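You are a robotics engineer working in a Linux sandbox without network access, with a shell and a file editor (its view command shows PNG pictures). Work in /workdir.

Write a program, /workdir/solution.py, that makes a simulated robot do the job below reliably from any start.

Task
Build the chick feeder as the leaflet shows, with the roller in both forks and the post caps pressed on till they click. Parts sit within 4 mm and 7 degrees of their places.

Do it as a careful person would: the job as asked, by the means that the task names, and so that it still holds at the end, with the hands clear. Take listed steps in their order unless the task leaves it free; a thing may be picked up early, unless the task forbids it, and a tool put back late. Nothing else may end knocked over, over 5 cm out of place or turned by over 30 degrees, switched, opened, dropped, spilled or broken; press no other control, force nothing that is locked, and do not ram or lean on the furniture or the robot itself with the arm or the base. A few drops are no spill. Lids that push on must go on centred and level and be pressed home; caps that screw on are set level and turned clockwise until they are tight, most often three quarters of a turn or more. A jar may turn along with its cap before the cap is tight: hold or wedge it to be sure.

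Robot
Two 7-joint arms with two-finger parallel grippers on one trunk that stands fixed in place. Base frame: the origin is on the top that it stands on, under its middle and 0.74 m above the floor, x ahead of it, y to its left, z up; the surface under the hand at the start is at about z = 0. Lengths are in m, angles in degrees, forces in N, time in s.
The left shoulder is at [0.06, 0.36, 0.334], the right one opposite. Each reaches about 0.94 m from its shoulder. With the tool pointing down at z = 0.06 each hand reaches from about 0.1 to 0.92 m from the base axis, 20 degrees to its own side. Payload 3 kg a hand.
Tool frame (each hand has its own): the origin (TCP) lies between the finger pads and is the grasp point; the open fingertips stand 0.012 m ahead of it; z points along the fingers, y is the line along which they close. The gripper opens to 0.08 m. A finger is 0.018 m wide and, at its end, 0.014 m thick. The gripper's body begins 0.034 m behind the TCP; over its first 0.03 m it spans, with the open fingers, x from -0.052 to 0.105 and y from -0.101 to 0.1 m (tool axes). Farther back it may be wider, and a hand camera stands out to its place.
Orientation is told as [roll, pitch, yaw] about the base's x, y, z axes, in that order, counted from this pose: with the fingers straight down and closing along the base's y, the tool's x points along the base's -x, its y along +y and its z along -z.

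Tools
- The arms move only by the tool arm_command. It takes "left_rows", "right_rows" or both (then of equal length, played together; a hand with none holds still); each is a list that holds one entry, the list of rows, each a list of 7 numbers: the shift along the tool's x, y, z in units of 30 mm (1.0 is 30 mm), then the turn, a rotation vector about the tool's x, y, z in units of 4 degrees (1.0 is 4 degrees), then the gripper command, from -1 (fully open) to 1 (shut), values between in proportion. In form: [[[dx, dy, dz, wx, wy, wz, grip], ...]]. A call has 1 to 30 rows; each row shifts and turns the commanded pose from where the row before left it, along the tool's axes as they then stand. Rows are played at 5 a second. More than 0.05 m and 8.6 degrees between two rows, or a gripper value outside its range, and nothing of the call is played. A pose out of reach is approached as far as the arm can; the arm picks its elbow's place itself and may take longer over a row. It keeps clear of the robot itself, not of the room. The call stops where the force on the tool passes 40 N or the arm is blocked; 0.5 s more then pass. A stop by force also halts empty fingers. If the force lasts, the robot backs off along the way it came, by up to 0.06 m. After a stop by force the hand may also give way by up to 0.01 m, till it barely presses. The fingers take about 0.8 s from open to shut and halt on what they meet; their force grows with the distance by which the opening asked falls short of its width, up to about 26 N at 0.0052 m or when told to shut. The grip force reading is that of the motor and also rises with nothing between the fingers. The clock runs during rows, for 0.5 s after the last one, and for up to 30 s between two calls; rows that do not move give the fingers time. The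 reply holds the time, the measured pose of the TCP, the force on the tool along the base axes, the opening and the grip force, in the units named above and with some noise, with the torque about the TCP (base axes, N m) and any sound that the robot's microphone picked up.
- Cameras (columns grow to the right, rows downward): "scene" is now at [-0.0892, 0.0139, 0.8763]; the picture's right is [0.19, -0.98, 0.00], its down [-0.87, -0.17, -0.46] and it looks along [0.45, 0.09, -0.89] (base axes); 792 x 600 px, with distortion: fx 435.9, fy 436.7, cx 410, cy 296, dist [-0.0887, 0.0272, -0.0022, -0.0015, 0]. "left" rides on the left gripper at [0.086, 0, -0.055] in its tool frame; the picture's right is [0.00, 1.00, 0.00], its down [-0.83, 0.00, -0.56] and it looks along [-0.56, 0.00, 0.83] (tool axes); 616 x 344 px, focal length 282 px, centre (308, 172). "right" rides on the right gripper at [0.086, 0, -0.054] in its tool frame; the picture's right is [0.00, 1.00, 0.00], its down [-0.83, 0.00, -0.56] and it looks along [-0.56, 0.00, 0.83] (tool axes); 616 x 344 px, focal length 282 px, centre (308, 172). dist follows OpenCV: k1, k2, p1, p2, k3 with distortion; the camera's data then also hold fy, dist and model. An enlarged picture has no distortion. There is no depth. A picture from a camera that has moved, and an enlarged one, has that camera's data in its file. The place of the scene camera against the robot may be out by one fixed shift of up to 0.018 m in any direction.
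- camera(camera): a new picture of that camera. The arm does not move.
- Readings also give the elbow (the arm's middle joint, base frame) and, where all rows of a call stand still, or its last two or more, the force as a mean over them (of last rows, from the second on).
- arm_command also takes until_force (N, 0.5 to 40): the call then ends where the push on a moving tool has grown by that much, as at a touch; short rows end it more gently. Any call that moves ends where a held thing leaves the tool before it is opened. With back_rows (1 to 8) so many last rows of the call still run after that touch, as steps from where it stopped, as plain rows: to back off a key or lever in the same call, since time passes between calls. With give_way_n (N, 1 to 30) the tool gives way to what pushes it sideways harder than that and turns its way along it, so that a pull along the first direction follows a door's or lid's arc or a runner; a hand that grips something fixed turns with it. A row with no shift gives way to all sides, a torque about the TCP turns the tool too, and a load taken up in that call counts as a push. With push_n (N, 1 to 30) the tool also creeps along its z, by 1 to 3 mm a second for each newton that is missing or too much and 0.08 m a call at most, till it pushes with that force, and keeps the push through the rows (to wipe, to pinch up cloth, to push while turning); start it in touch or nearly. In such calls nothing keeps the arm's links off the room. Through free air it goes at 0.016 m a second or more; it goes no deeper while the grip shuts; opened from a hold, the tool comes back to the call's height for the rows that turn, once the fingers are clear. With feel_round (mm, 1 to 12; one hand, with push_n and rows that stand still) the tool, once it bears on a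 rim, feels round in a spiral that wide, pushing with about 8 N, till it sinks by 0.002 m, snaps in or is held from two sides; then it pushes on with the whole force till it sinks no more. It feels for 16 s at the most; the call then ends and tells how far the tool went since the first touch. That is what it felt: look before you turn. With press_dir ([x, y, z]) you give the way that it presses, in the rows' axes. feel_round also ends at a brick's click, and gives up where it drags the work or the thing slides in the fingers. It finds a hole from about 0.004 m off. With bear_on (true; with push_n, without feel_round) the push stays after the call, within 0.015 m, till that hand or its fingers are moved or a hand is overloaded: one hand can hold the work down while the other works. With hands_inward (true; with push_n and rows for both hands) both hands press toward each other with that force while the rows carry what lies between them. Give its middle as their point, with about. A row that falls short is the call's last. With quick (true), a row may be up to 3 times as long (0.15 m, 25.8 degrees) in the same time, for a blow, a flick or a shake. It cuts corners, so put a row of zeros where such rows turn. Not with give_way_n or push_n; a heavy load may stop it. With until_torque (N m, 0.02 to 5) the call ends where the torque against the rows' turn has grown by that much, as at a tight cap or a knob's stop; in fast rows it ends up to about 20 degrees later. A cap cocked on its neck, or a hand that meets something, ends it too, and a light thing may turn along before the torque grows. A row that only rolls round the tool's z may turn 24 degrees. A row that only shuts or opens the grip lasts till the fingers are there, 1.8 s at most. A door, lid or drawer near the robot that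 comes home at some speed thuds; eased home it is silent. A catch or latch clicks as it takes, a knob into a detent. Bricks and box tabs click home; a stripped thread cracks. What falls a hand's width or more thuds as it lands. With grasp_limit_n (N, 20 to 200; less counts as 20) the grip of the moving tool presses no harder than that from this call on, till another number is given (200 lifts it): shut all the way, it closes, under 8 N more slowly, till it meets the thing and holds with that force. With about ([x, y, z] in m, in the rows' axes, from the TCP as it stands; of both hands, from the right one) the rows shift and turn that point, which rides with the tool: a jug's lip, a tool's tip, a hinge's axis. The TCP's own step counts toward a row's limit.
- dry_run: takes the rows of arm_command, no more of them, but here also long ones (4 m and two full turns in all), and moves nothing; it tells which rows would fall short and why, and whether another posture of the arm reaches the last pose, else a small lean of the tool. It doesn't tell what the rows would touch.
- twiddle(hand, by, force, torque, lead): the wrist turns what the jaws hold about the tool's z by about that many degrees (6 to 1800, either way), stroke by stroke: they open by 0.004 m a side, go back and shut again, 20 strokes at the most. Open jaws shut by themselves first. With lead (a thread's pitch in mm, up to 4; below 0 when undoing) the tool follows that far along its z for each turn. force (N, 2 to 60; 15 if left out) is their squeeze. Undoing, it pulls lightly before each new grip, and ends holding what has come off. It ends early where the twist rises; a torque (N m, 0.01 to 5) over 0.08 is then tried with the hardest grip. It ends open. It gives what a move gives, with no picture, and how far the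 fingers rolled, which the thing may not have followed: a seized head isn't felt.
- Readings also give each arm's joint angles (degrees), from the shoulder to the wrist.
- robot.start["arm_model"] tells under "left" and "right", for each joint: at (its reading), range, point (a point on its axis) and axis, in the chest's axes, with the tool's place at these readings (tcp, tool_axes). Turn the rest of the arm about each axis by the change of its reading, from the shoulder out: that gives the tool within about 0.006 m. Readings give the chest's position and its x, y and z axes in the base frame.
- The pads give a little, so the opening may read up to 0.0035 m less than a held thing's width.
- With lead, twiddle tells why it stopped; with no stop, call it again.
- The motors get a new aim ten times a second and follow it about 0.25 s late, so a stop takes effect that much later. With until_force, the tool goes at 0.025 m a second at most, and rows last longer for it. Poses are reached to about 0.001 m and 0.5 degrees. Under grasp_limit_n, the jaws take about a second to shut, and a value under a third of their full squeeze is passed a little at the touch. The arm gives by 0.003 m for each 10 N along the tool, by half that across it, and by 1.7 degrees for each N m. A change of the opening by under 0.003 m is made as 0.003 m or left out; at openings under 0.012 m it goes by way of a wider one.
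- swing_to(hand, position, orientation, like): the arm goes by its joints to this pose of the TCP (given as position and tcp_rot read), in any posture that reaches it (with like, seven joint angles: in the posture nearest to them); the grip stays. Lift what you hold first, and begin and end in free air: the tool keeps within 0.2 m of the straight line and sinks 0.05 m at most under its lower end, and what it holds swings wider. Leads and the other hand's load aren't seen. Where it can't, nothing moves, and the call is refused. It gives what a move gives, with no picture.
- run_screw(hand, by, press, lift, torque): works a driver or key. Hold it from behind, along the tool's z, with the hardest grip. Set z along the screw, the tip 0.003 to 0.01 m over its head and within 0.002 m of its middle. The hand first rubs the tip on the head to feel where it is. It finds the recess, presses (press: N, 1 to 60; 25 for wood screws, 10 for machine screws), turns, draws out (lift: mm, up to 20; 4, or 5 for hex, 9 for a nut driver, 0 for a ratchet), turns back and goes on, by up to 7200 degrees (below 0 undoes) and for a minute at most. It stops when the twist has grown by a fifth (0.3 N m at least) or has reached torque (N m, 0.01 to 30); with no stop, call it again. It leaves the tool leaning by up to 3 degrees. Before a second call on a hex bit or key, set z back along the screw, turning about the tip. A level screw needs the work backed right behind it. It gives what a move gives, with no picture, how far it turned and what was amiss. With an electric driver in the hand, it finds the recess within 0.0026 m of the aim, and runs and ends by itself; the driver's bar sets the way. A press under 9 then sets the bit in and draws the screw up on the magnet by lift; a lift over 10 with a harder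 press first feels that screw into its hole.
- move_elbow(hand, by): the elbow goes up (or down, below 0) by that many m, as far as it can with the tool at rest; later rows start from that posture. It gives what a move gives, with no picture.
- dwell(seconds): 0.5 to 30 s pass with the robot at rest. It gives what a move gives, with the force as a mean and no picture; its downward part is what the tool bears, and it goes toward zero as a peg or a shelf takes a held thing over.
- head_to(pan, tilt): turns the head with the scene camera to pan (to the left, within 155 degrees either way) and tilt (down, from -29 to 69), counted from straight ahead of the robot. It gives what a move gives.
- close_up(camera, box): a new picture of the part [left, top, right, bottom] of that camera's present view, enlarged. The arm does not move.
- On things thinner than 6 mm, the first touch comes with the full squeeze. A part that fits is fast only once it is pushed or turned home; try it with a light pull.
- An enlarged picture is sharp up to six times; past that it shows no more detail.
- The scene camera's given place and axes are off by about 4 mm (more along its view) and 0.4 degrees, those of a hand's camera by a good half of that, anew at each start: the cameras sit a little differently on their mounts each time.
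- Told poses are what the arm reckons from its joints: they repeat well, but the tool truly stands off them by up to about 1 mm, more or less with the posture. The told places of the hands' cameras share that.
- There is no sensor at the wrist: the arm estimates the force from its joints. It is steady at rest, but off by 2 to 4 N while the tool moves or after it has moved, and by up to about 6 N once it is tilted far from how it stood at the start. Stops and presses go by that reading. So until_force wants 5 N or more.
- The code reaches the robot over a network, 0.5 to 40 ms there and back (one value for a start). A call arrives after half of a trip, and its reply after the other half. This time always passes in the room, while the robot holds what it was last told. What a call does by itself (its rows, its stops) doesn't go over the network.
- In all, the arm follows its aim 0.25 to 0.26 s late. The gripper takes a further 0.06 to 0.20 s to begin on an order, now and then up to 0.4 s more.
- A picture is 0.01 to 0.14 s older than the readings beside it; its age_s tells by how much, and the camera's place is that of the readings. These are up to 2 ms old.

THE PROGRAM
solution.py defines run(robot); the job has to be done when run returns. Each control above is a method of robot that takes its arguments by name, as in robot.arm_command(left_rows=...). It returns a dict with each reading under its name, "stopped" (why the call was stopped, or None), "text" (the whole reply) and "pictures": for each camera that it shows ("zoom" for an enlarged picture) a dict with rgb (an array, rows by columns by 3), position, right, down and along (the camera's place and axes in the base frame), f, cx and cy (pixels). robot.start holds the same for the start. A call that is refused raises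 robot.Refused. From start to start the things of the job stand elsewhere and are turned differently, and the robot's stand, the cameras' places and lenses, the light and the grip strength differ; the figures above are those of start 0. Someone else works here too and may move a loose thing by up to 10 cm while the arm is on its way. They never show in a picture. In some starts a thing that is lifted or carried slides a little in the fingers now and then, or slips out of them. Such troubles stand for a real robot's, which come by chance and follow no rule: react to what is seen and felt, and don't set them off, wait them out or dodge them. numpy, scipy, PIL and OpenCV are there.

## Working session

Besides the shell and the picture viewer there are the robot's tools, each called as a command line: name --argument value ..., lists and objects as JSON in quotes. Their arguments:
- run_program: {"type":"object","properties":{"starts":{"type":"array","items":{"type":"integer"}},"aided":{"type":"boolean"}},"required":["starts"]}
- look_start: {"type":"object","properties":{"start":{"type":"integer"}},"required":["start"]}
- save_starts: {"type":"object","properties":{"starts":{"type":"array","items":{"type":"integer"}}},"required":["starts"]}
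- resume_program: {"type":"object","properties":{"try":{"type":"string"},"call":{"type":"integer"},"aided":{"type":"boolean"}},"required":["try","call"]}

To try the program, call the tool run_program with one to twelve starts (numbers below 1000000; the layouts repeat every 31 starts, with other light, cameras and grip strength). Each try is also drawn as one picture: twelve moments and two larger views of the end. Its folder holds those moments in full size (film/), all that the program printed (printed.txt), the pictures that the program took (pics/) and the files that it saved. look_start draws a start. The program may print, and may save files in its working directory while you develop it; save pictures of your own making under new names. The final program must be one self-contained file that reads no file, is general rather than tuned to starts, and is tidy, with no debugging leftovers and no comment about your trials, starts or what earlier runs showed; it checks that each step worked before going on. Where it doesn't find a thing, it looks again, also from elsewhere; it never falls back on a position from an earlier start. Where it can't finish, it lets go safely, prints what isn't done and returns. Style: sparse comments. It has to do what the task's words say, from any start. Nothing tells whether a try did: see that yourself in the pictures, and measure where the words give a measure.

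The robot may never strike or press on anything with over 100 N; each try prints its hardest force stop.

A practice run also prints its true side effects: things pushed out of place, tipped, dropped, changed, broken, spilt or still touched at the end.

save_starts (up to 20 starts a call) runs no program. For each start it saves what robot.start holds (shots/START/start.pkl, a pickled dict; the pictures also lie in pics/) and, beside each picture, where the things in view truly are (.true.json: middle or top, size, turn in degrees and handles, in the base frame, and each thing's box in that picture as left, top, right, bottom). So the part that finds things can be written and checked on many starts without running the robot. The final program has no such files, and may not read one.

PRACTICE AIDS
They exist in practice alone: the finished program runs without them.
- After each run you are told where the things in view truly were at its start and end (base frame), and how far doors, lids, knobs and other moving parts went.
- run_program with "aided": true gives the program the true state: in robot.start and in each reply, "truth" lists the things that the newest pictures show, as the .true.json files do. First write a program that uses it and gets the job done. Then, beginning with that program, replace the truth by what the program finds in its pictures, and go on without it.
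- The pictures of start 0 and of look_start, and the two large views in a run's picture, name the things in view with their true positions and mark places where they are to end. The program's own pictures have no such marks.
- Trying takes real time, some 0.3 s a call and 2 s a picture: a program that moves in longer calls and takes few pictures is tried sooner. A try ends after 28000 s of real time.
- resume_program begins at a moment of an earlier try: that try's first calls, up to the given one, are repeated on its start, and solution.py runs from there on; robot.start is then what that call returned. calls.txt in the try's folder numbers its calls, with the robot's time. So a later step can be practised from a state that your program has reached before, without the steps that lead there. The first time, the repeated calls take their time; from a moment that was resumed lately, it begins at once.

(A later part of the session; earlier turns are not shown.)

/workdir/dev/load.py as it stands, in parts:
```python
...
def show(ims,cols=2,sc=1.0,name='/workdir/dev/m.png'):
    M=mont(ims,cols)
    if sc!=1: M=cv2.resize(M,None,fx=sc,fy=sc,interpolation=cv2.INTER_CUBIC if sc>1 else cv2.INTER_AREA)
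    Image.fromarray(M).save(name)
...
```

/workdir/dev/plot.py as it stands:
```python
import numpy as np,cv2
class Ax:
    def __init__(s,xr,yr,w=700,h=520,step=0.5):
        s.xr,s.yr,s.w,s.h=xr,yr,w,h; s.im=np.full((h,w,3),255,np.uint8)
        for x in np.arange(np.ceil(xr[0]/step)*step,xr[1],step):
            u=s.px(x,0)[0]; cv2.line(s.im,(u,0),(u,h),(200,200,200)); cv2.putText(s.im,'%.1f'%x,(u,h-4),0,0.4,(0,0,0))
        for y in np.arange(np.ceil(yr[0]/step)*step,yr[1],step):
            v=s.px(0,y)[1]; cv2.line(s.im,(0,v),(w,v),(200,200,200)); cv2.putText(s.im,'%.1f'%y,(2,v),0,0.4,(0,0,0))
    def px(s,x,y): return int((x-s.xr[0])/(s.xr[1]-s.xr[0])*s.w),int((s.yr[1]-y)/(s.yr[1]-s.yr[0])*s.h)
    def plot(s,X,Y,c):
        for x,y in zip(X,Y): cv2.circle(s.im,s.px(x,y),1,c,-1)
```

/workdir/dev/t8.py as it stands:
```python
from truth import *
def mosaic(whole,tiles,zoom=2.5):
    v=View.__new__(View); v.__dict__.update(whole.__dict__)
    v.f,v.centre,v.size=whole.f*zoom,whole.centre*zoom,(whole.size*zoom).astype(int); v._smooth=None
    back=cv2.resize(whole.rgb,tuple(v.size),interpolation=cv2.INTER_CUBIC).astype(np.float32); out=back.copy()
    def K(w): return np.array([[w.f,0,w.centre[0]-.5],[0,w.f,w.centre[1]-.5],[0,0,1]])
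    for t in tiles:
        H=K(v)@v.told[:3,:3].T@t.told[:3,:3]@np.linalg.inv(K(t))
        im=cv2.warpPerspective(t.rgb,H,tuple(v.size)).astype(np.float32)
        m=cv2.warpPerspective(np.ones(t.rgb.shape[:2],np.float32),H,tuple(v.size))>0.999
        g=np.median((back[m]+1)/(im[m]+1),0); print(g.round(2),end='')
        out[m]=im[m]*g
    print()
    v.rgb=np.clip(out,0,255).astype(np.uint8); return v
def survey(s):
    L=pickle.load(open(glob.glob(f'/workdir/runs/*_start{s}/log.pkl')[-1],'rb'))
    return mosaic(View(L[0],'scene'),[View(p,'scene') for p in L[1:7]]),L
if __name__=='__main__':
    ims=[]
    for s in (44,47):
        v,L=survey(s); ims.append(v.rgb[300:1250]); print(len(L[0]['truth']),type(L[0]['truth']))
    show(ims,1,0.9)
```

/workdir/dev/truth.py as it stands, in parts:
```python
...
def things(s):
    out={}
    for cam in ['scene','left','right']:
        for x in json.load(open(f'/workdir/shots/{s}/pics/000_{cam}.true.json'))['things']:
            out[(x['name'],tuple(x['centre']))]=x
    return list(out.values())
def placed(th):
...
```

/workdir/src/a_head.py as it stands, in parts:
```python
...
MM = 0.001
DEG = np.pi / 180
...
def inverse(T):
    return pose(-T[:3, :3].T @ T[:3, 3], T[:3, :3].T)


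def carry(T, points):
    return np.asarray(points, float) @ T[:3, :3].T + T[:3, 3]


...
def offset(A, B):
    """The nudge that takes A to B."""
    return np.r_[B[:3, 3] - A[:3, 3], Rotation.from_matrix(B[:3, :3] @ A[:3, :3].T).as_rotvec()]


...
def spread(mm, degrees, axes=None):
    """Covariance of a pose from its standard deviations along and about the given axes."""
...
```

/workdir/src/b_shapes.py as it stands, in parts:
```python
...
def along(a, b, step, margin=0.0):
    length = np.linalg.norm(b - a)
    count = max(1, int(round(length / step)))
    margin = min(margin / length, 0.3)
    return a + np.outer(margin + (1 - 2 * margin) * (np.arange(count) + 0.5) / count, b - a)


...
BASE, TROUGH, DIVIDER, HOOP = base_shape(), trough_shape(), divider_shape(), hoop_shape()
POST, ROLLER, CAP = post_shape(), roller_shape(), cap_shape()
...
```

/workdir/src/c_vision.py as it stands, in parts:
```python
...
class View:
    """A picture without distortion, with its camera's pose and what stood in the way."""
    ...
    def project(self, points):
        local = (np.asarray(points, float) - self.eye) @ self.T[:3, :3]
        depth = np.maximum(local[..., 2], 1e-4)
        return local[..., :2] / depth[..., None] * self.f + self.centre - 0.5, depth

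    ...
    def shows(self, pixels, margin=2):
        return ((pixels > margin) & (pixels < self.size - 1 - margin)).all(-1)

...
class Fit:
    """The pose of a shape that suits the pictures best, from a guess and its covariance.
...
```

View /workdir/dev/m.png

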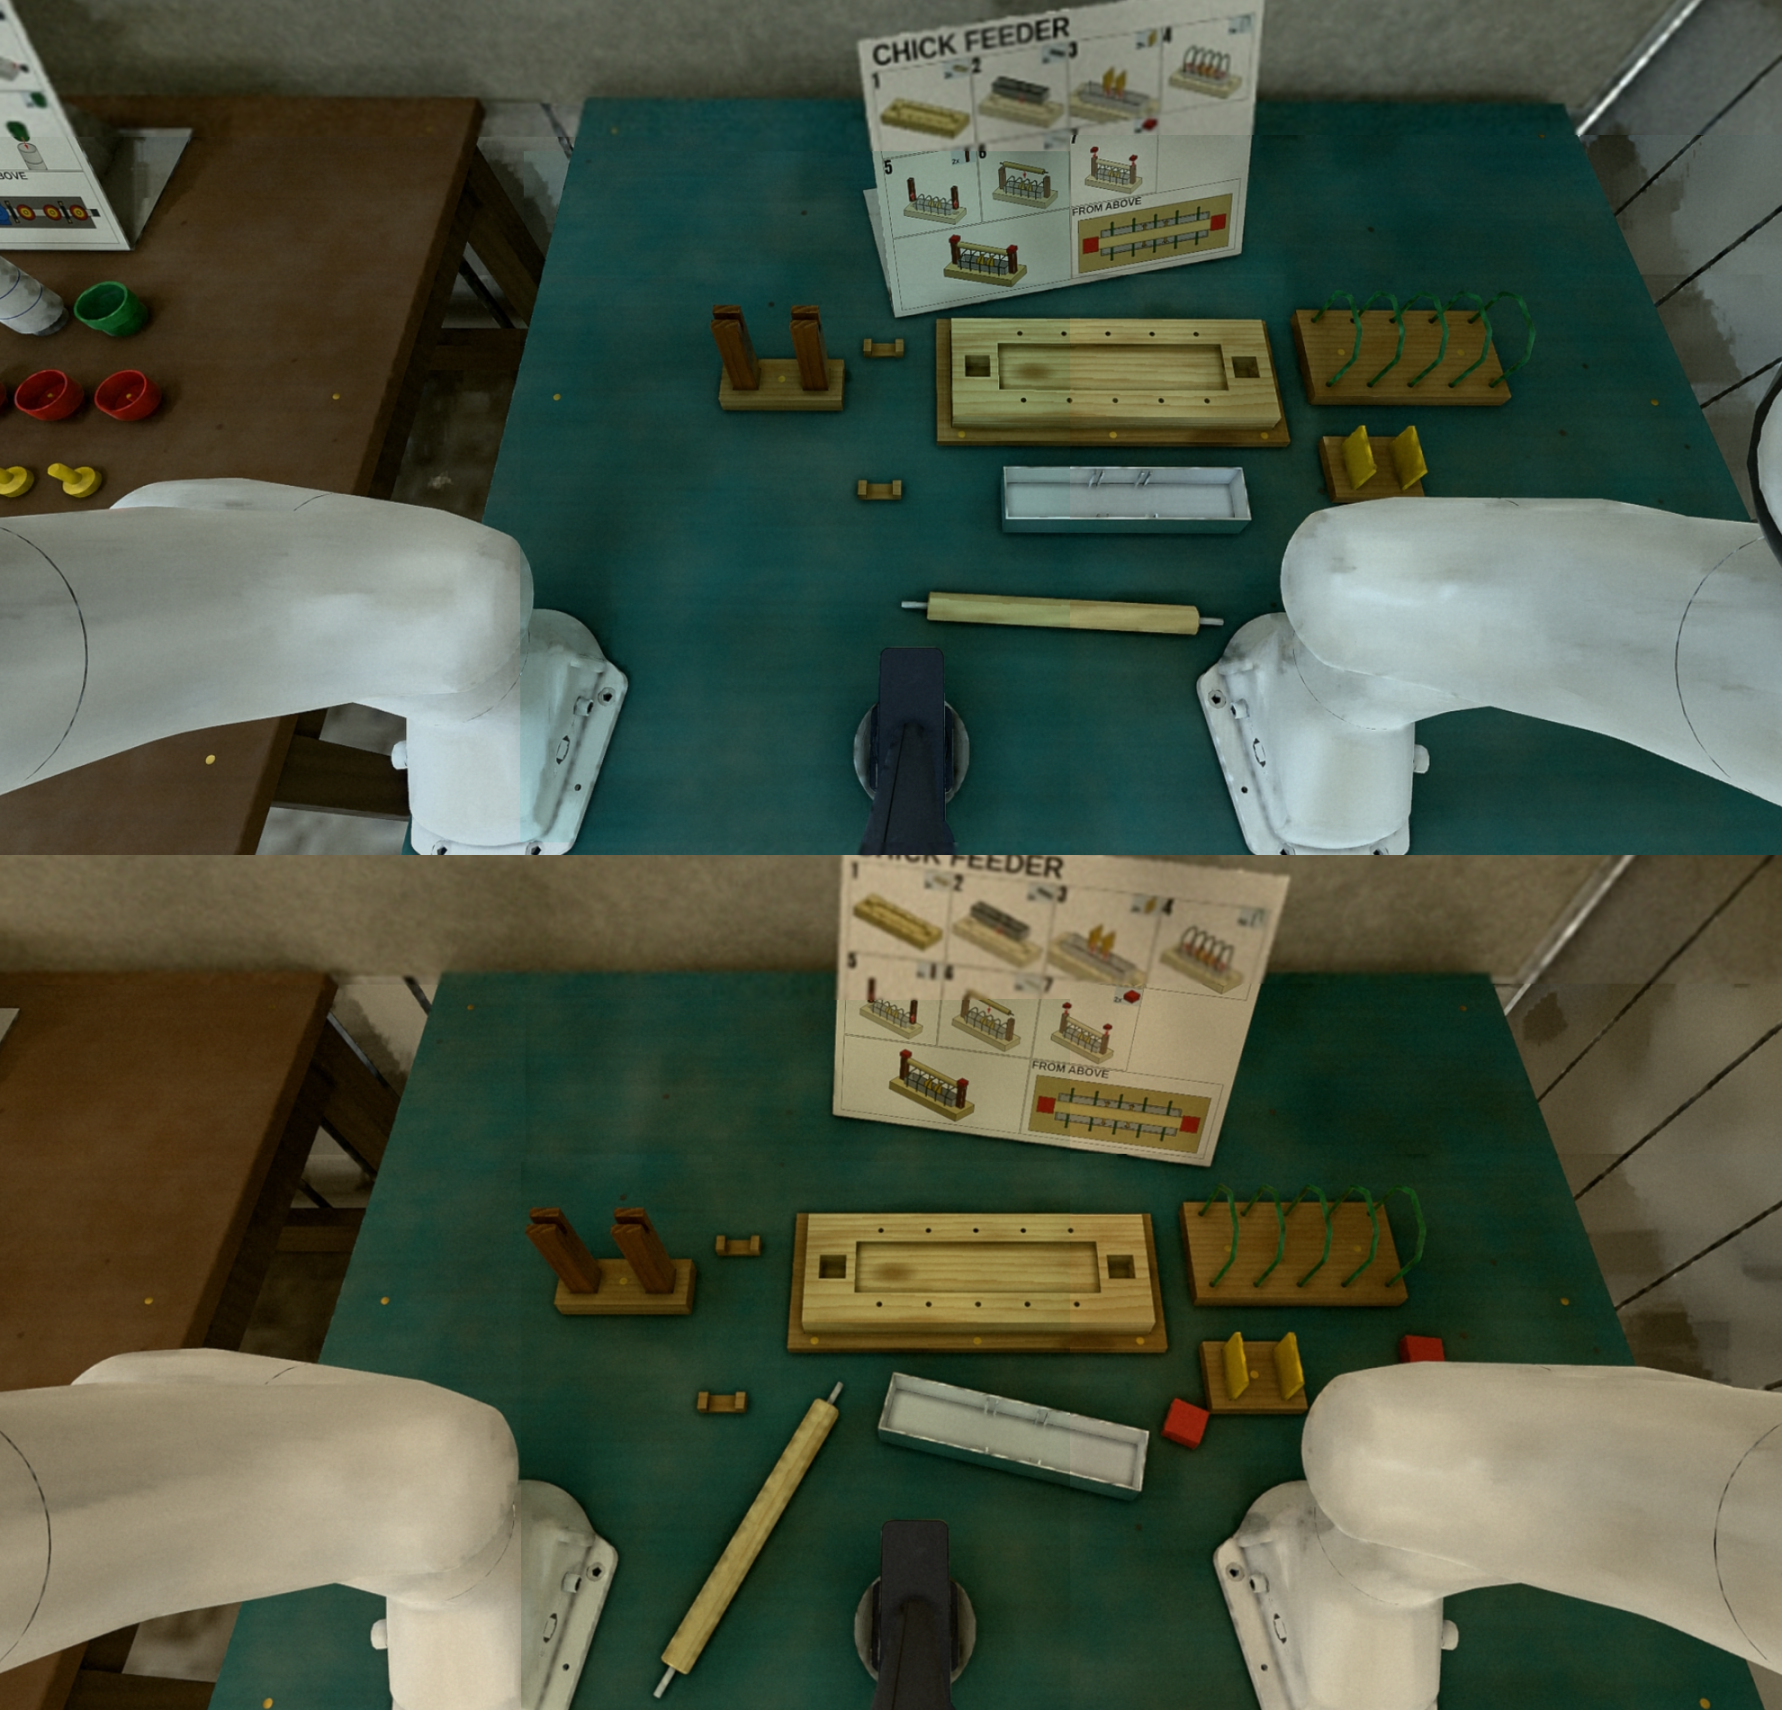

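```bash
cd /workdir && sed -i 's|g=np.median((back\[m\]+1)/(im\[m\]+1),0); print(g.round(2),end=..)|g=back[m].sum()/im[m].sum()|; /^    print()$/d' dev/t8.py && cat > dev/t9.py <<'E'
from t8 import *
from plot import Ax
A=[Ax((-20,200),(0,1.02),900,520,20) for _ in range(2)]+[Ax((10,70),(0,1.02),900,520,5) for _ in range(2)]
col=dict(base=(0,0,255),trough=(120,120,120),hoop=(0,220,0),divider=(220,200,0),post=(60,20,0),roller=(255,0,255),cap=(255,0,0),table=(0,150,150),rack=(255,140,0))
rng=np.random.default_rng(0)
def samples(v,P,B):
    im=cv2.GaussianBlur(v.rgb.astype(np.float32),(0,0),1.0)
    def at(X):
        px=np.round(v.project(X)[0]).astype(int); px=px[v.shows(px)]; return im[px[:,1],px[:,0]]
    S={}
    for sh,T in P:
        if sh is HOOP:
            T=Fit(HOOP,T,spread((3,3,1),(3,1,1)),[v]).T; X=carry(T,np.vstack([along(a,b,0.02) for a,b,r in sh.rods[1:4]]))
        elif sh is BASE: X=carry(T,np.c_[rng.uniform(-.16,.16,30),rng.choice([-1,1],30)*rng.uniform(.046,.055,30),np.zeros(30)])
        else: X=carry(T,sh.middle+sh.half*rng.uniform(-.4,.4,(12,3))+[0,0,0.015*(sh is not CAP and sh is not ROLLER)])
        S[sh.name]=np.vstack([S.get(sh.name,np.zeros((0,3))),at(X)])
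    b=B[:3,3]; S['rack']=at(np.array([[b[0]+0.03+dx,b[1]-0.25-0.044*k,0.02] for k in range(4) for dx in (-0.05,0.05)]+[[b[0]-0.07,b[1]+y,0.01] for y in (-.1,-.05,.05,.1)]))
    S['table']=at(np.c_[rng.uniform(0.3,0.7,20),b[1]+rng.uniform(.45,.6,20),np.zeros(20)])
    return S
def plot(S,k,ref):
    for n,c in S.items():
        if not len(c): continue
        c=c/ref*np.array([1.08,1,0.68]); h=cv2.cvtColor((c/c.max())[None].astype(np.float32),cv2.COLOR_RGB2HSV)[0]
        for a in A[k::2]: a.plot((h[:,0]+20)%360-20,h[:,1],col[n])
for s in range(40,52):
    v,L=survey(s); P=placed(L[0]['truth']); B=[T for sh,T in P if sh is BASE][0]
    f=Fit(BASE,B,spread(10,0.7),[v],tries=300); print(s,'%.2f'%f.support,(offset(B,f.T)/np.r_[[MM]*3,[DEG]*3]).round(1),end=' '); v.T=B@inverse(f.T)@v.T
    S=samples(v,P,B); ref=np.median(S['base'],0); print((ref/ref[1]).round(2),ref[1].round()); plot(S,0,ref)
P=placed(things(0)); B=[T for sh,T in P if sh is BASE][0]
L=pickle.load(open('/workdir/runs/006_start0/log.pkl','rb'))
for cam,i0,idx in (('left',0,[0,4,8,16,20,24,28,30]),('right',33,[33,37,41,49,50,53,56,58,62])):
    ref=np.median(samples(View(L[i0],cam),P,B)['base'],0); print(cam,ref/ref[1])
    for i in idx: plot(samples(View(L[i],cam),P,B),1,ref)
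show([a.im for a in A])
E
cd dev && python3 t9.py
```

```text
40 0.91 [ 4.7 -9.7  6.5 -0.1 -0.  -0.2] [1.18 1.   0.62] 160.0
41 0.91 [ 1.2  0.2  6.5 -0.1 -0.3  0.1] [1.19 1.   0.65] 145.0
42 0.94 [-14.1  -0.7  15.5   0.1   0.1  -0.1] [1.2 1.  0.6] 128.0
43 0.92 [-5.5 -5.5  4.9 -0.   0.1 -0.3] [1.09 1.   0.65] 135.0
44 0.91 [ 8.4  8.5  0.3  0.2  0.  -0.1] [1.07 1.   0.63] 131.0
45 0.94 [-1.1  0.6 14.6  0.4  0.1 -0.1] [1.18 1.   0.6 ] 153.0
46 0.91 [ 5.  -6.   9.7 -0.3  0.1 -0.3] [1.11 1.   0.65] 139.0
47 0.92 [ 6.7  6.4  3.7  0.1 -0.3  0. ] [1.23 1.   0.54] 131.0
48 0.90 [ 0.7 -0.3 12.9 -0.3  0.  -0.3] [1.13 1.   0.68] 165.0
49 0.89 [-7.7 -1.9 14.5 -0.3 -0.  -0.1] [1.16 1.   0.59] 150.0
50 0.94 [ 5.9 -4.5  3.9 -0.1 -0.6 -0.4] [1.1  1.   0.62] 166.0
51 0.92 [ 5.8 -9.   5.8 -0.1 -0.1 -0.1] [1.16 1.   0.61] 165.0
left [1.177 1.    0.55 ]
right [1.236 1.    0.543]
```

View /workdir/dev/m.png

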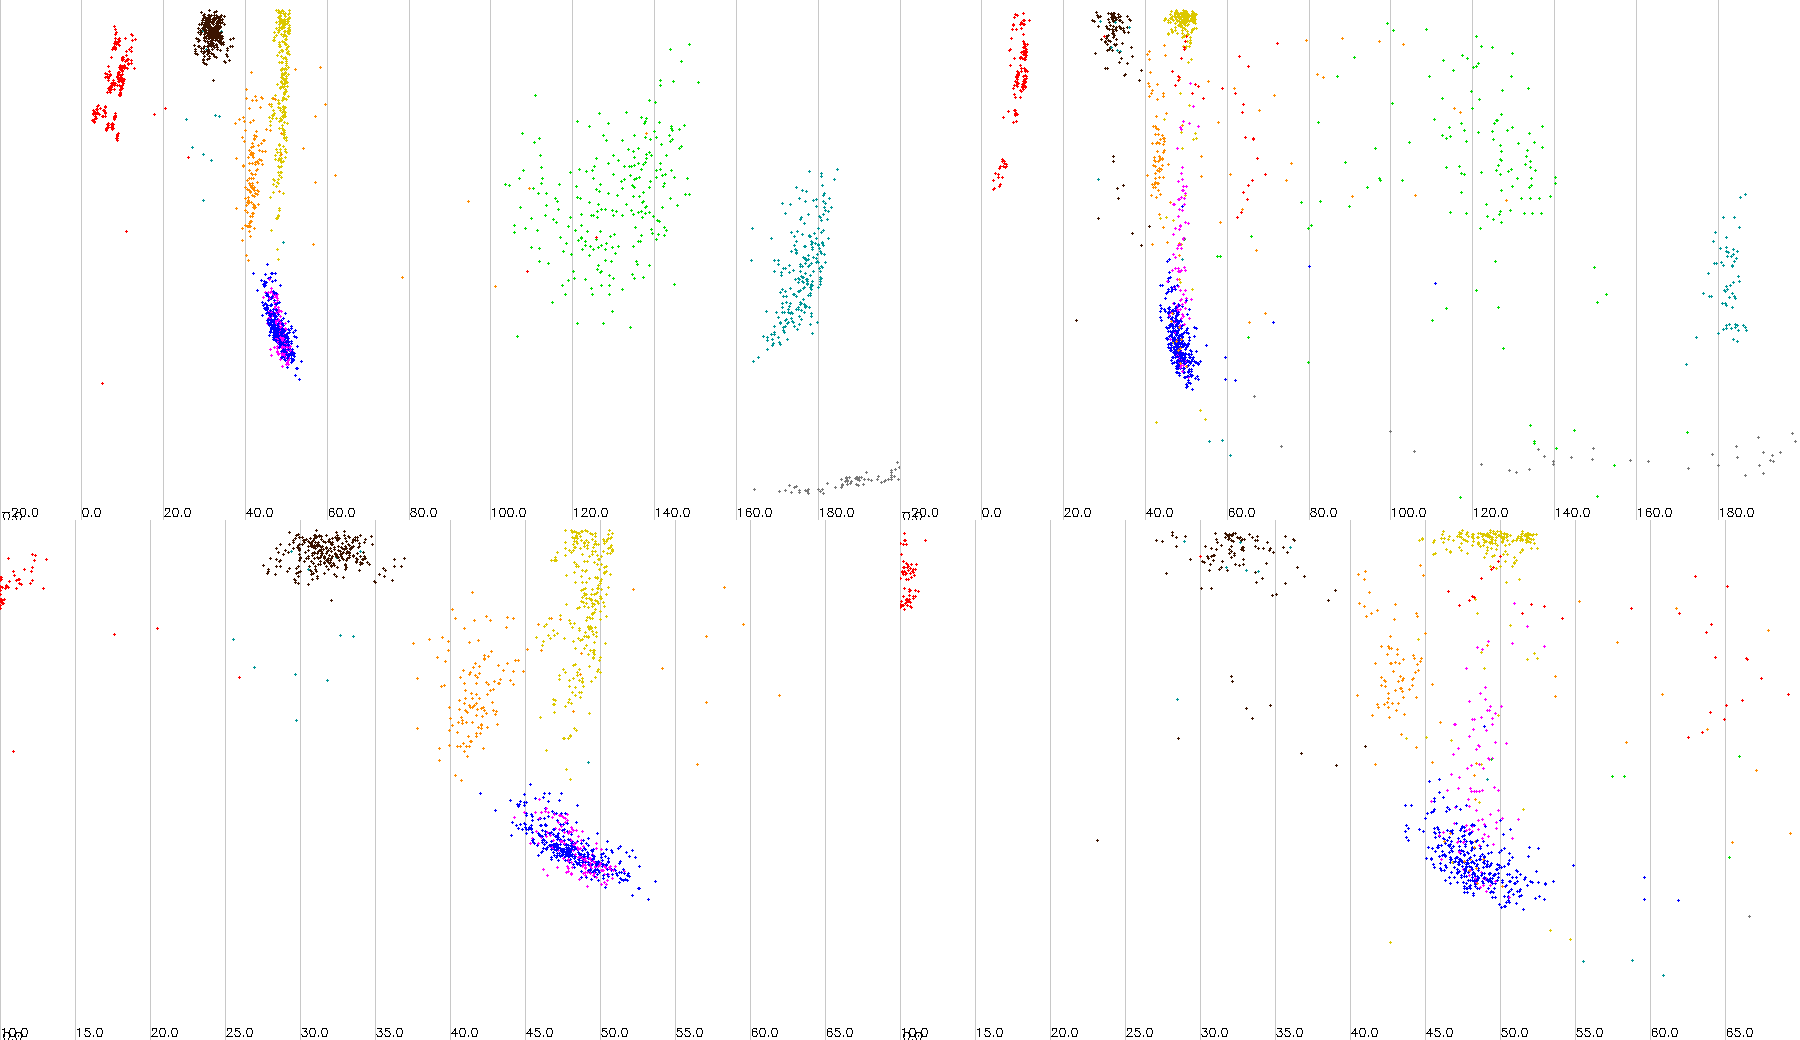

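```bash
cd /workdir && ls . dev src runs && cat dev/build.sh && cat src/a_head.py src/b_shapes.py
```

```text
.:
dev
pics
runs
shots
solution.py
src
start0

dev:
build.sh
exlib.py
load.py
m.png
m1.png
m2.png
m3.png
ml.py
mont.py
mp.py
plot.py
rect.py
t1.py
t2.py
t3.py
t4.py
t5.py
t6.py
t7.py
t8.py
t9.py
truth.py
x1.py
x2.py
x3.py
x4.py
x5.py
xh.py

runs:
002_start1
004_start36
005_start0
006_start0
007_start0
008_start0
009_start0
010_start0
011_start0
012_start0
013_start0
014_start40
014_start41
014_start42
014_start43
014_start44
014_start45
014_start46
014_start47
014_start48
014_start49
014_start50
014_start51

src:
a_head.py
b_shapes.py
c_vision.py
d_kin.py
e_rig.py
#!/bin/sh
# build.sh [extra files...] : src + extras -> solution.py
cd /workdir && cat src/*.py "$@" > solution.py && python3 -m py_compile solution.py && rm -rf __pycache__
"""Builds the chick feeder: trough, dividers, hoops, posts, roller, caps.

Poses are 4x4 matrices in the base frame. Parts are found by colour, located by fitting
their edges to pictures, and measured again in the fingers just before they go in.
"""
import itertools

import cv2
import numpy as np
from scipy.spatial.transform import Rotation

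MM = 0.001
DEG = np.pi / 180
HANDS = ("left", "right")
UP = np.array([0.0, 0.0, 1.0])


class Trouble(Exception):
    """A step did not work out."""


# ---------------------------------------------------------------- poses

def pose(position=(0, 0, 0), rotation=None):
    T = np.eye(4)
    T[:3, 3] = position
    if rotation is not None:
        T[:3, :3] = rotation
    return T


def turn(vector):
    return Rotation.from_rotvec(vector).as_matrix()


def spin(x=0.0, y=0.0, z=0.0):
    return pose(rotation=Rotation.from_euler("xyz", [x, y, z], degrees=True).as_matrix())


def shift(x=0.0, y=0.0, z=0.0):
    return pose((x, y, z))


def inverse(T):
    return pose(-T[:3, :3].T @ T[:3, 3], T[:3, :3].T)


def carry(T, points):
    return np.asarray(points, float) @ T[:3, :3].T + T[:3, 3]


def nudged(T, delta):
    """T shifted by delta[:3] and turned about its own origin by delta[3:], in base axes."""
    return pose(T[:3, 3] + delta[:3], turn(delta[3:]) @ T[:3, :3])


def offset(A, B):
    """The nudge that takes A to B."""
    return np.r_[B[:3, 3] - A[:3, 3], Rotation.from_matrix(B[:3, :3] @ A[:3, :3].T).as_rotvec()]


def apart(A, B):
    """Distance in m and angle in degrees between two poses."""
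    d = offset(A, B)
    return np.linalg.norm(d[:3]), np.linalg.norm(d[3:]) / DEG


def unit(v):
    v = np.asarray(v, float)
    return v / np.maximum(np.linalg.norm(v, axis=-1, keepdims=True), 1e-12)


def spread(mm, degrees, axes=None):
    """Covariance of a pose from its standard deviations along and about the given axes."""
    C = np.diag(np.r_[np.broadcast_to(mm, 3) * MM, np.broadcast_to(degrees, 3) * DEG] ** 2)
    if axes is None:
        return C
    A = np.kron(np.eye(2), axes[:3, :3])
    return A @ C @ A.T


def lever(arm):
    """Takes a nudge about one point to the same motion about the point that lies arm from it."""
    A = np.eye(6)
    A[:3, 3:] = np.cross(np.eye(3), arm).T
    return A


POINTING_DOWN = spin(y=180)


# ---------------------------------------------------------------- shapes

def box(x, y, z):
    """A box from its extents in mm; one number stands for plus and minus that much."""
    span = np.array([(-e, e) if np.isscalar(e) else sorted(e) for e in (x, y, z)], float) * MM
    return span.mean(1), (span[:, 1] - span[:, 0]) / 2


def box_edges(solid):
    middle, half = solid
    corners = [np.array(s) for s in itertools.product((-1, 1), repeat=3)]
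    return [(middle + half * a, middle + half * b)
            for a, b in itertools.combinations(corners, 2) if np.abs(a - b).sum() == 2]


def outline(points, closed=True):
    points = np.array(points, float) * MM
    return list(zip(points, np.roll(points, -1, 0)))[:None if closed else -1]


def rectangle(x, y, z, at=0.0):
    return outline([(at + a * x, b * y, z) for a, b in ((-1, -1), (1, -1), (1, 1), (-1, 1))])


def circle(x, y, z, radius):
    angles = np.arange(10) * np.pi / 5
    radius /= np.cos(np.pi / 10)
    return outline([(x + radius * np.cos(a), y + radius * np.sin(a), z) for a in angles])


def along(a, b, step, margin=0.0):
    length = np.linalg.norm(b - a)
    count = max(1, int(round(length / step)))
    margin = min(margin / length, 0.3)
    return a + np.outer(margin + (1 - 2 * margin) * (np.arange(count) + 0.5) / count, b - a)


class Shape:
    """A part as boxes and round rods, with the edges that show in a picture."""

    def __init__(self, name, boxes=(), rods=(), edges=(), twins=(), step=4 * MM):
        self.name, self.boxes, self.rods = name, list(boxes), list(rods)
        self.twins = [np.eye(4)] + list(twins)
        lines = [(a, b, 0.0) for a, b in edges] + [(a, b, s * r) for a, b, r in rods for s in (-1, 1)]
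        spots = [along(a, b, step, 0.5 * MM + abs(r) / 2) for a, b, r in lines]
        self.line = np.concatenate([[i] * len(s) for i, s in enumerate(spots)] or [[]]).astype(int)
        self.spots = np.vstack(spots or [np.zeros((0, 3))])
        self.tangent = np.array([unit(b - a) for a, b, _ in lines]).reshape(-1, 3)[self.line]
        self.radius = np.array([r for _, _, r in lines])[self.line]
        self.run = np.array([np.linalg.norm(b - a) / len(s) for (a, b, _), s in zip(lines, spots)])[self.line]

        self.blocks = [(pose(middle), half) for middle, half in self.boxes]
        for a, b, r in self.rods:
            x = unit(b - a)
            y = unit(np.cross(np.eye(3)[np.argmin(np.abs(x))], x))
            frame = pose((a + b) / 2, np.column_stack([x, y, np.cross(x, y)]))
            self.blocks.append((frame, np.array([np.linalg.norm(b - a) / 2, r, r])))
        signs = np.array(list(itertools.product((-1, 1), repeat=3)))
        self.corners = np.vstack([carry(frame, signs * half) for frame, half in self.blocks])
        self.middle = (self.corners.min(0) + self.corners.max(0)) / 2
        self.half = np.ptp(self.corners, axis=0) / 2


HOOP_AT = np.arange(-2, 3) * 48.0
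HOOP_SPAN = 41.0
DIVIDER_AT = (-24.0, 24.0)
POST_AT = (-143.0, 143.0)
BASE_HEIGHT = 38 * MM
HALF_TURN = [spin(z=180)]


def base_shape():
    """Origin in the middle of the top face, x along the board."""
    edges = rectangle(170, 60, 0) + rectangle(120.8, 28.8, 0)
    for x in POST_AT:
        edges += rectangle(13.4, 13.4, 0, at=x)
    for x, y in itertools.product(HOOP_AT, (-HOOP_SPAN, HOOP_SPAN)):
        edges += circle(x, y, 0, 3.0)
    return Shape("base", [box(170, 60, (-38, 0))], edges=edges, twins=HALF_TURN, step=6 * MM)


def trough_shape():
    """Origin in the middle of the underside, x along it."""
    boxes = [box(120, 28, (0, 2))]
    edges = box_edges(box(120, 28, (0, 40))) + rectangle(117.8, 25.8, 40)
    for s in (-1, 1):
        boxes += [box(120, (25.8 * s, 28 * s), (0, 40)), box((117.8 * s, 120 * s), 28, (0, 40))]
        for x, k in itertools.product(DIVIDER_AT, (-1, 1)):
            rib = [(3.25, 25.8), (3.25, 21.3), (5.5, 21.3), (5.5, 25.8)]
            edges += outline([(x + k * a, s * b, 38.2) for a, b in rib], closed=False)
    return Shape("trough", boxes, edges=edges, twins=HALF_TURN, step=5 * MM)


def divider_shape():
    """Origin in the middle of the lower edge, x through the plate."""
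    plate = box(2.5, 25, (0, 58))
    over = shift(z=58 * MM) @ spin(x=180)
    return Shape("divider", [plate], edges=box_edges(plate), twins=HALF_TURN + [over, over @ spin(z=180)],
                 step=2.5 * MM)


def hoop_shape():
    """Origin between the tips of the legs, y from leg to leg."""
    half = [(0, HOOP_SPAN, 0), (0, HOOP_SPAN, 72), (0, 21.2, 91.5)]
    path = [(x, -y, z) for x, y, z in half] + half[::-1]
    return Shape("hoop", rods=[(a, b, 2.45 * MM) for a, b in outline(path, closed=False)], twins=HALF_TURN,
                 step=3 * MM)


def post_shape():
    """Origin in the middle of the foot, x along the slot of the fork."""
    slot, root = 4.0, 119.0
    boxes = [box(13, 13, (0, root))] + [box(13, (slot * s, 13 * s), (root, 145)) for s in (-1, 1)]
    face = [(-13, 0), (13, 0), (13, 145), (slot, 145), (slot, root), (-slot, root), (-slot, 145), (-13, 145)]
    edges = [e for x in (-13, 13) for e in outline([(x, y, z) for y, z in face])]
    edges += [e for y, z in face for e in outline([(-13, y, z), (13, y, z)], closed=False)]
    return Shape("post", boxes, edges=edges, twins=HALF_TURN, step=3 * MM)


def roller_shape():
    """Origin in the middle, x along the axle."""
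    def rod(a, b, radius):
        return np.array([a, 0, 0]) * MM, np.array([b, 0, 0]) * MM, radius * MM

    return Shape("roller", rods=[rod(-128.5, 128.5, 13), rod(-153, -128.5, 3), rod(128.5, 153, 3)], twins=HALF_TURN)


def cap_shape():
    """Origin in the middle of the open underside."""
    lid = box(17, 17, (0, 18))
    return Shape("cap", [lid], edges=box_edges(lid), twins=[spin(z=a) for a in (90, 180, 270)], step=2 * MM)


BASE, TROUGH, DIVIDER, HOOP = base_shape(), trough_shape(), divider_shape(), hoop_shape()
POST, ROLLER, CAP = post_shape(), roller_shape(), cap_shape()


class Solids:
    """Boxes in the room, for lines of sight and for clearance."""

    def __init__(self, placed=()):
        blocks = [(T @ frame, half) for shape, T in placed for frame, half in shape.blocks]
        self.axes = np.array([T[:3, :3] for T, _ in blocks]).reshape(-1, 3, 3)
        self.middle = np.array([T[:3, 3] for T, _ in blocks]).reshape(-1, 3)
        self.half = np.array([half for _, half in blocks]).reshape(-1, 3)

    def local(self, points):
        return (points[None] - self.middle[:, None]) @ self.axes

    def hide(self, eye, points, grow=0.0):
        """Which of the points cannot be seen from the eye."""
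        start = self.local(eye[None])
        way = self.local(points) - start
        way[np.abs(way) < 1e-9] = 1e-9
        half = self.half[:, None] + grow
        near, far = (-half - start) / way, (half - start) / way
        enter, leave = np.minimum(near, far).max(2), np.maximum(near, far).min(2)
        return ((enter < leave) & (enter < 1) & (leave > 0)).any(0)

    def distance(self, points):
        """From each point to the nearest box; below zero inside one."""
        if not len(self.half):
            return np.full(len(points), 1.0)
        beyond = np.abs(self.local(points)) - self.half[:, None]
        return (np.linalg.norm(np.maximum(beyond, 0), axis=2) + np.minimum(beyond.max(2), 0)).min(0)

    def gap(self, other):
        """A lower bound of the distance between two sets of boxes."""
        between = other.middle[None] - self.middle[:, None]
        reach = np.linalg.norm(self.half, axis=1)[:, None] + np.linalg.norm(other.half, axis=1)
        rough = np.linalg.norm(between, axis=2) - reach
        i, j = np.nonzero(rough < 0.06)
        if not len(i):
            return 0.06
        A, B = self.axes[i].transpose(0, 2, 1), other.axes[j].transpose(0, 2, 1)
        crossed = unit(np.cross(A[:, :, None], B[:, None]).reshape(-1, 9, 3) + 1e-9)
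        ways = np.concatenate([A, B, crossed], 1)
        gaps = (np.abs(ways @ between[i, j, :, None]) - np.abs(ways @ self.axes[i]) @ self.half[i, :, None]
                - np.abs(ways @ other.axes[j]) @ other.half[j, :, None])
        return min(gaps.max(1).min(), 0.06)
```

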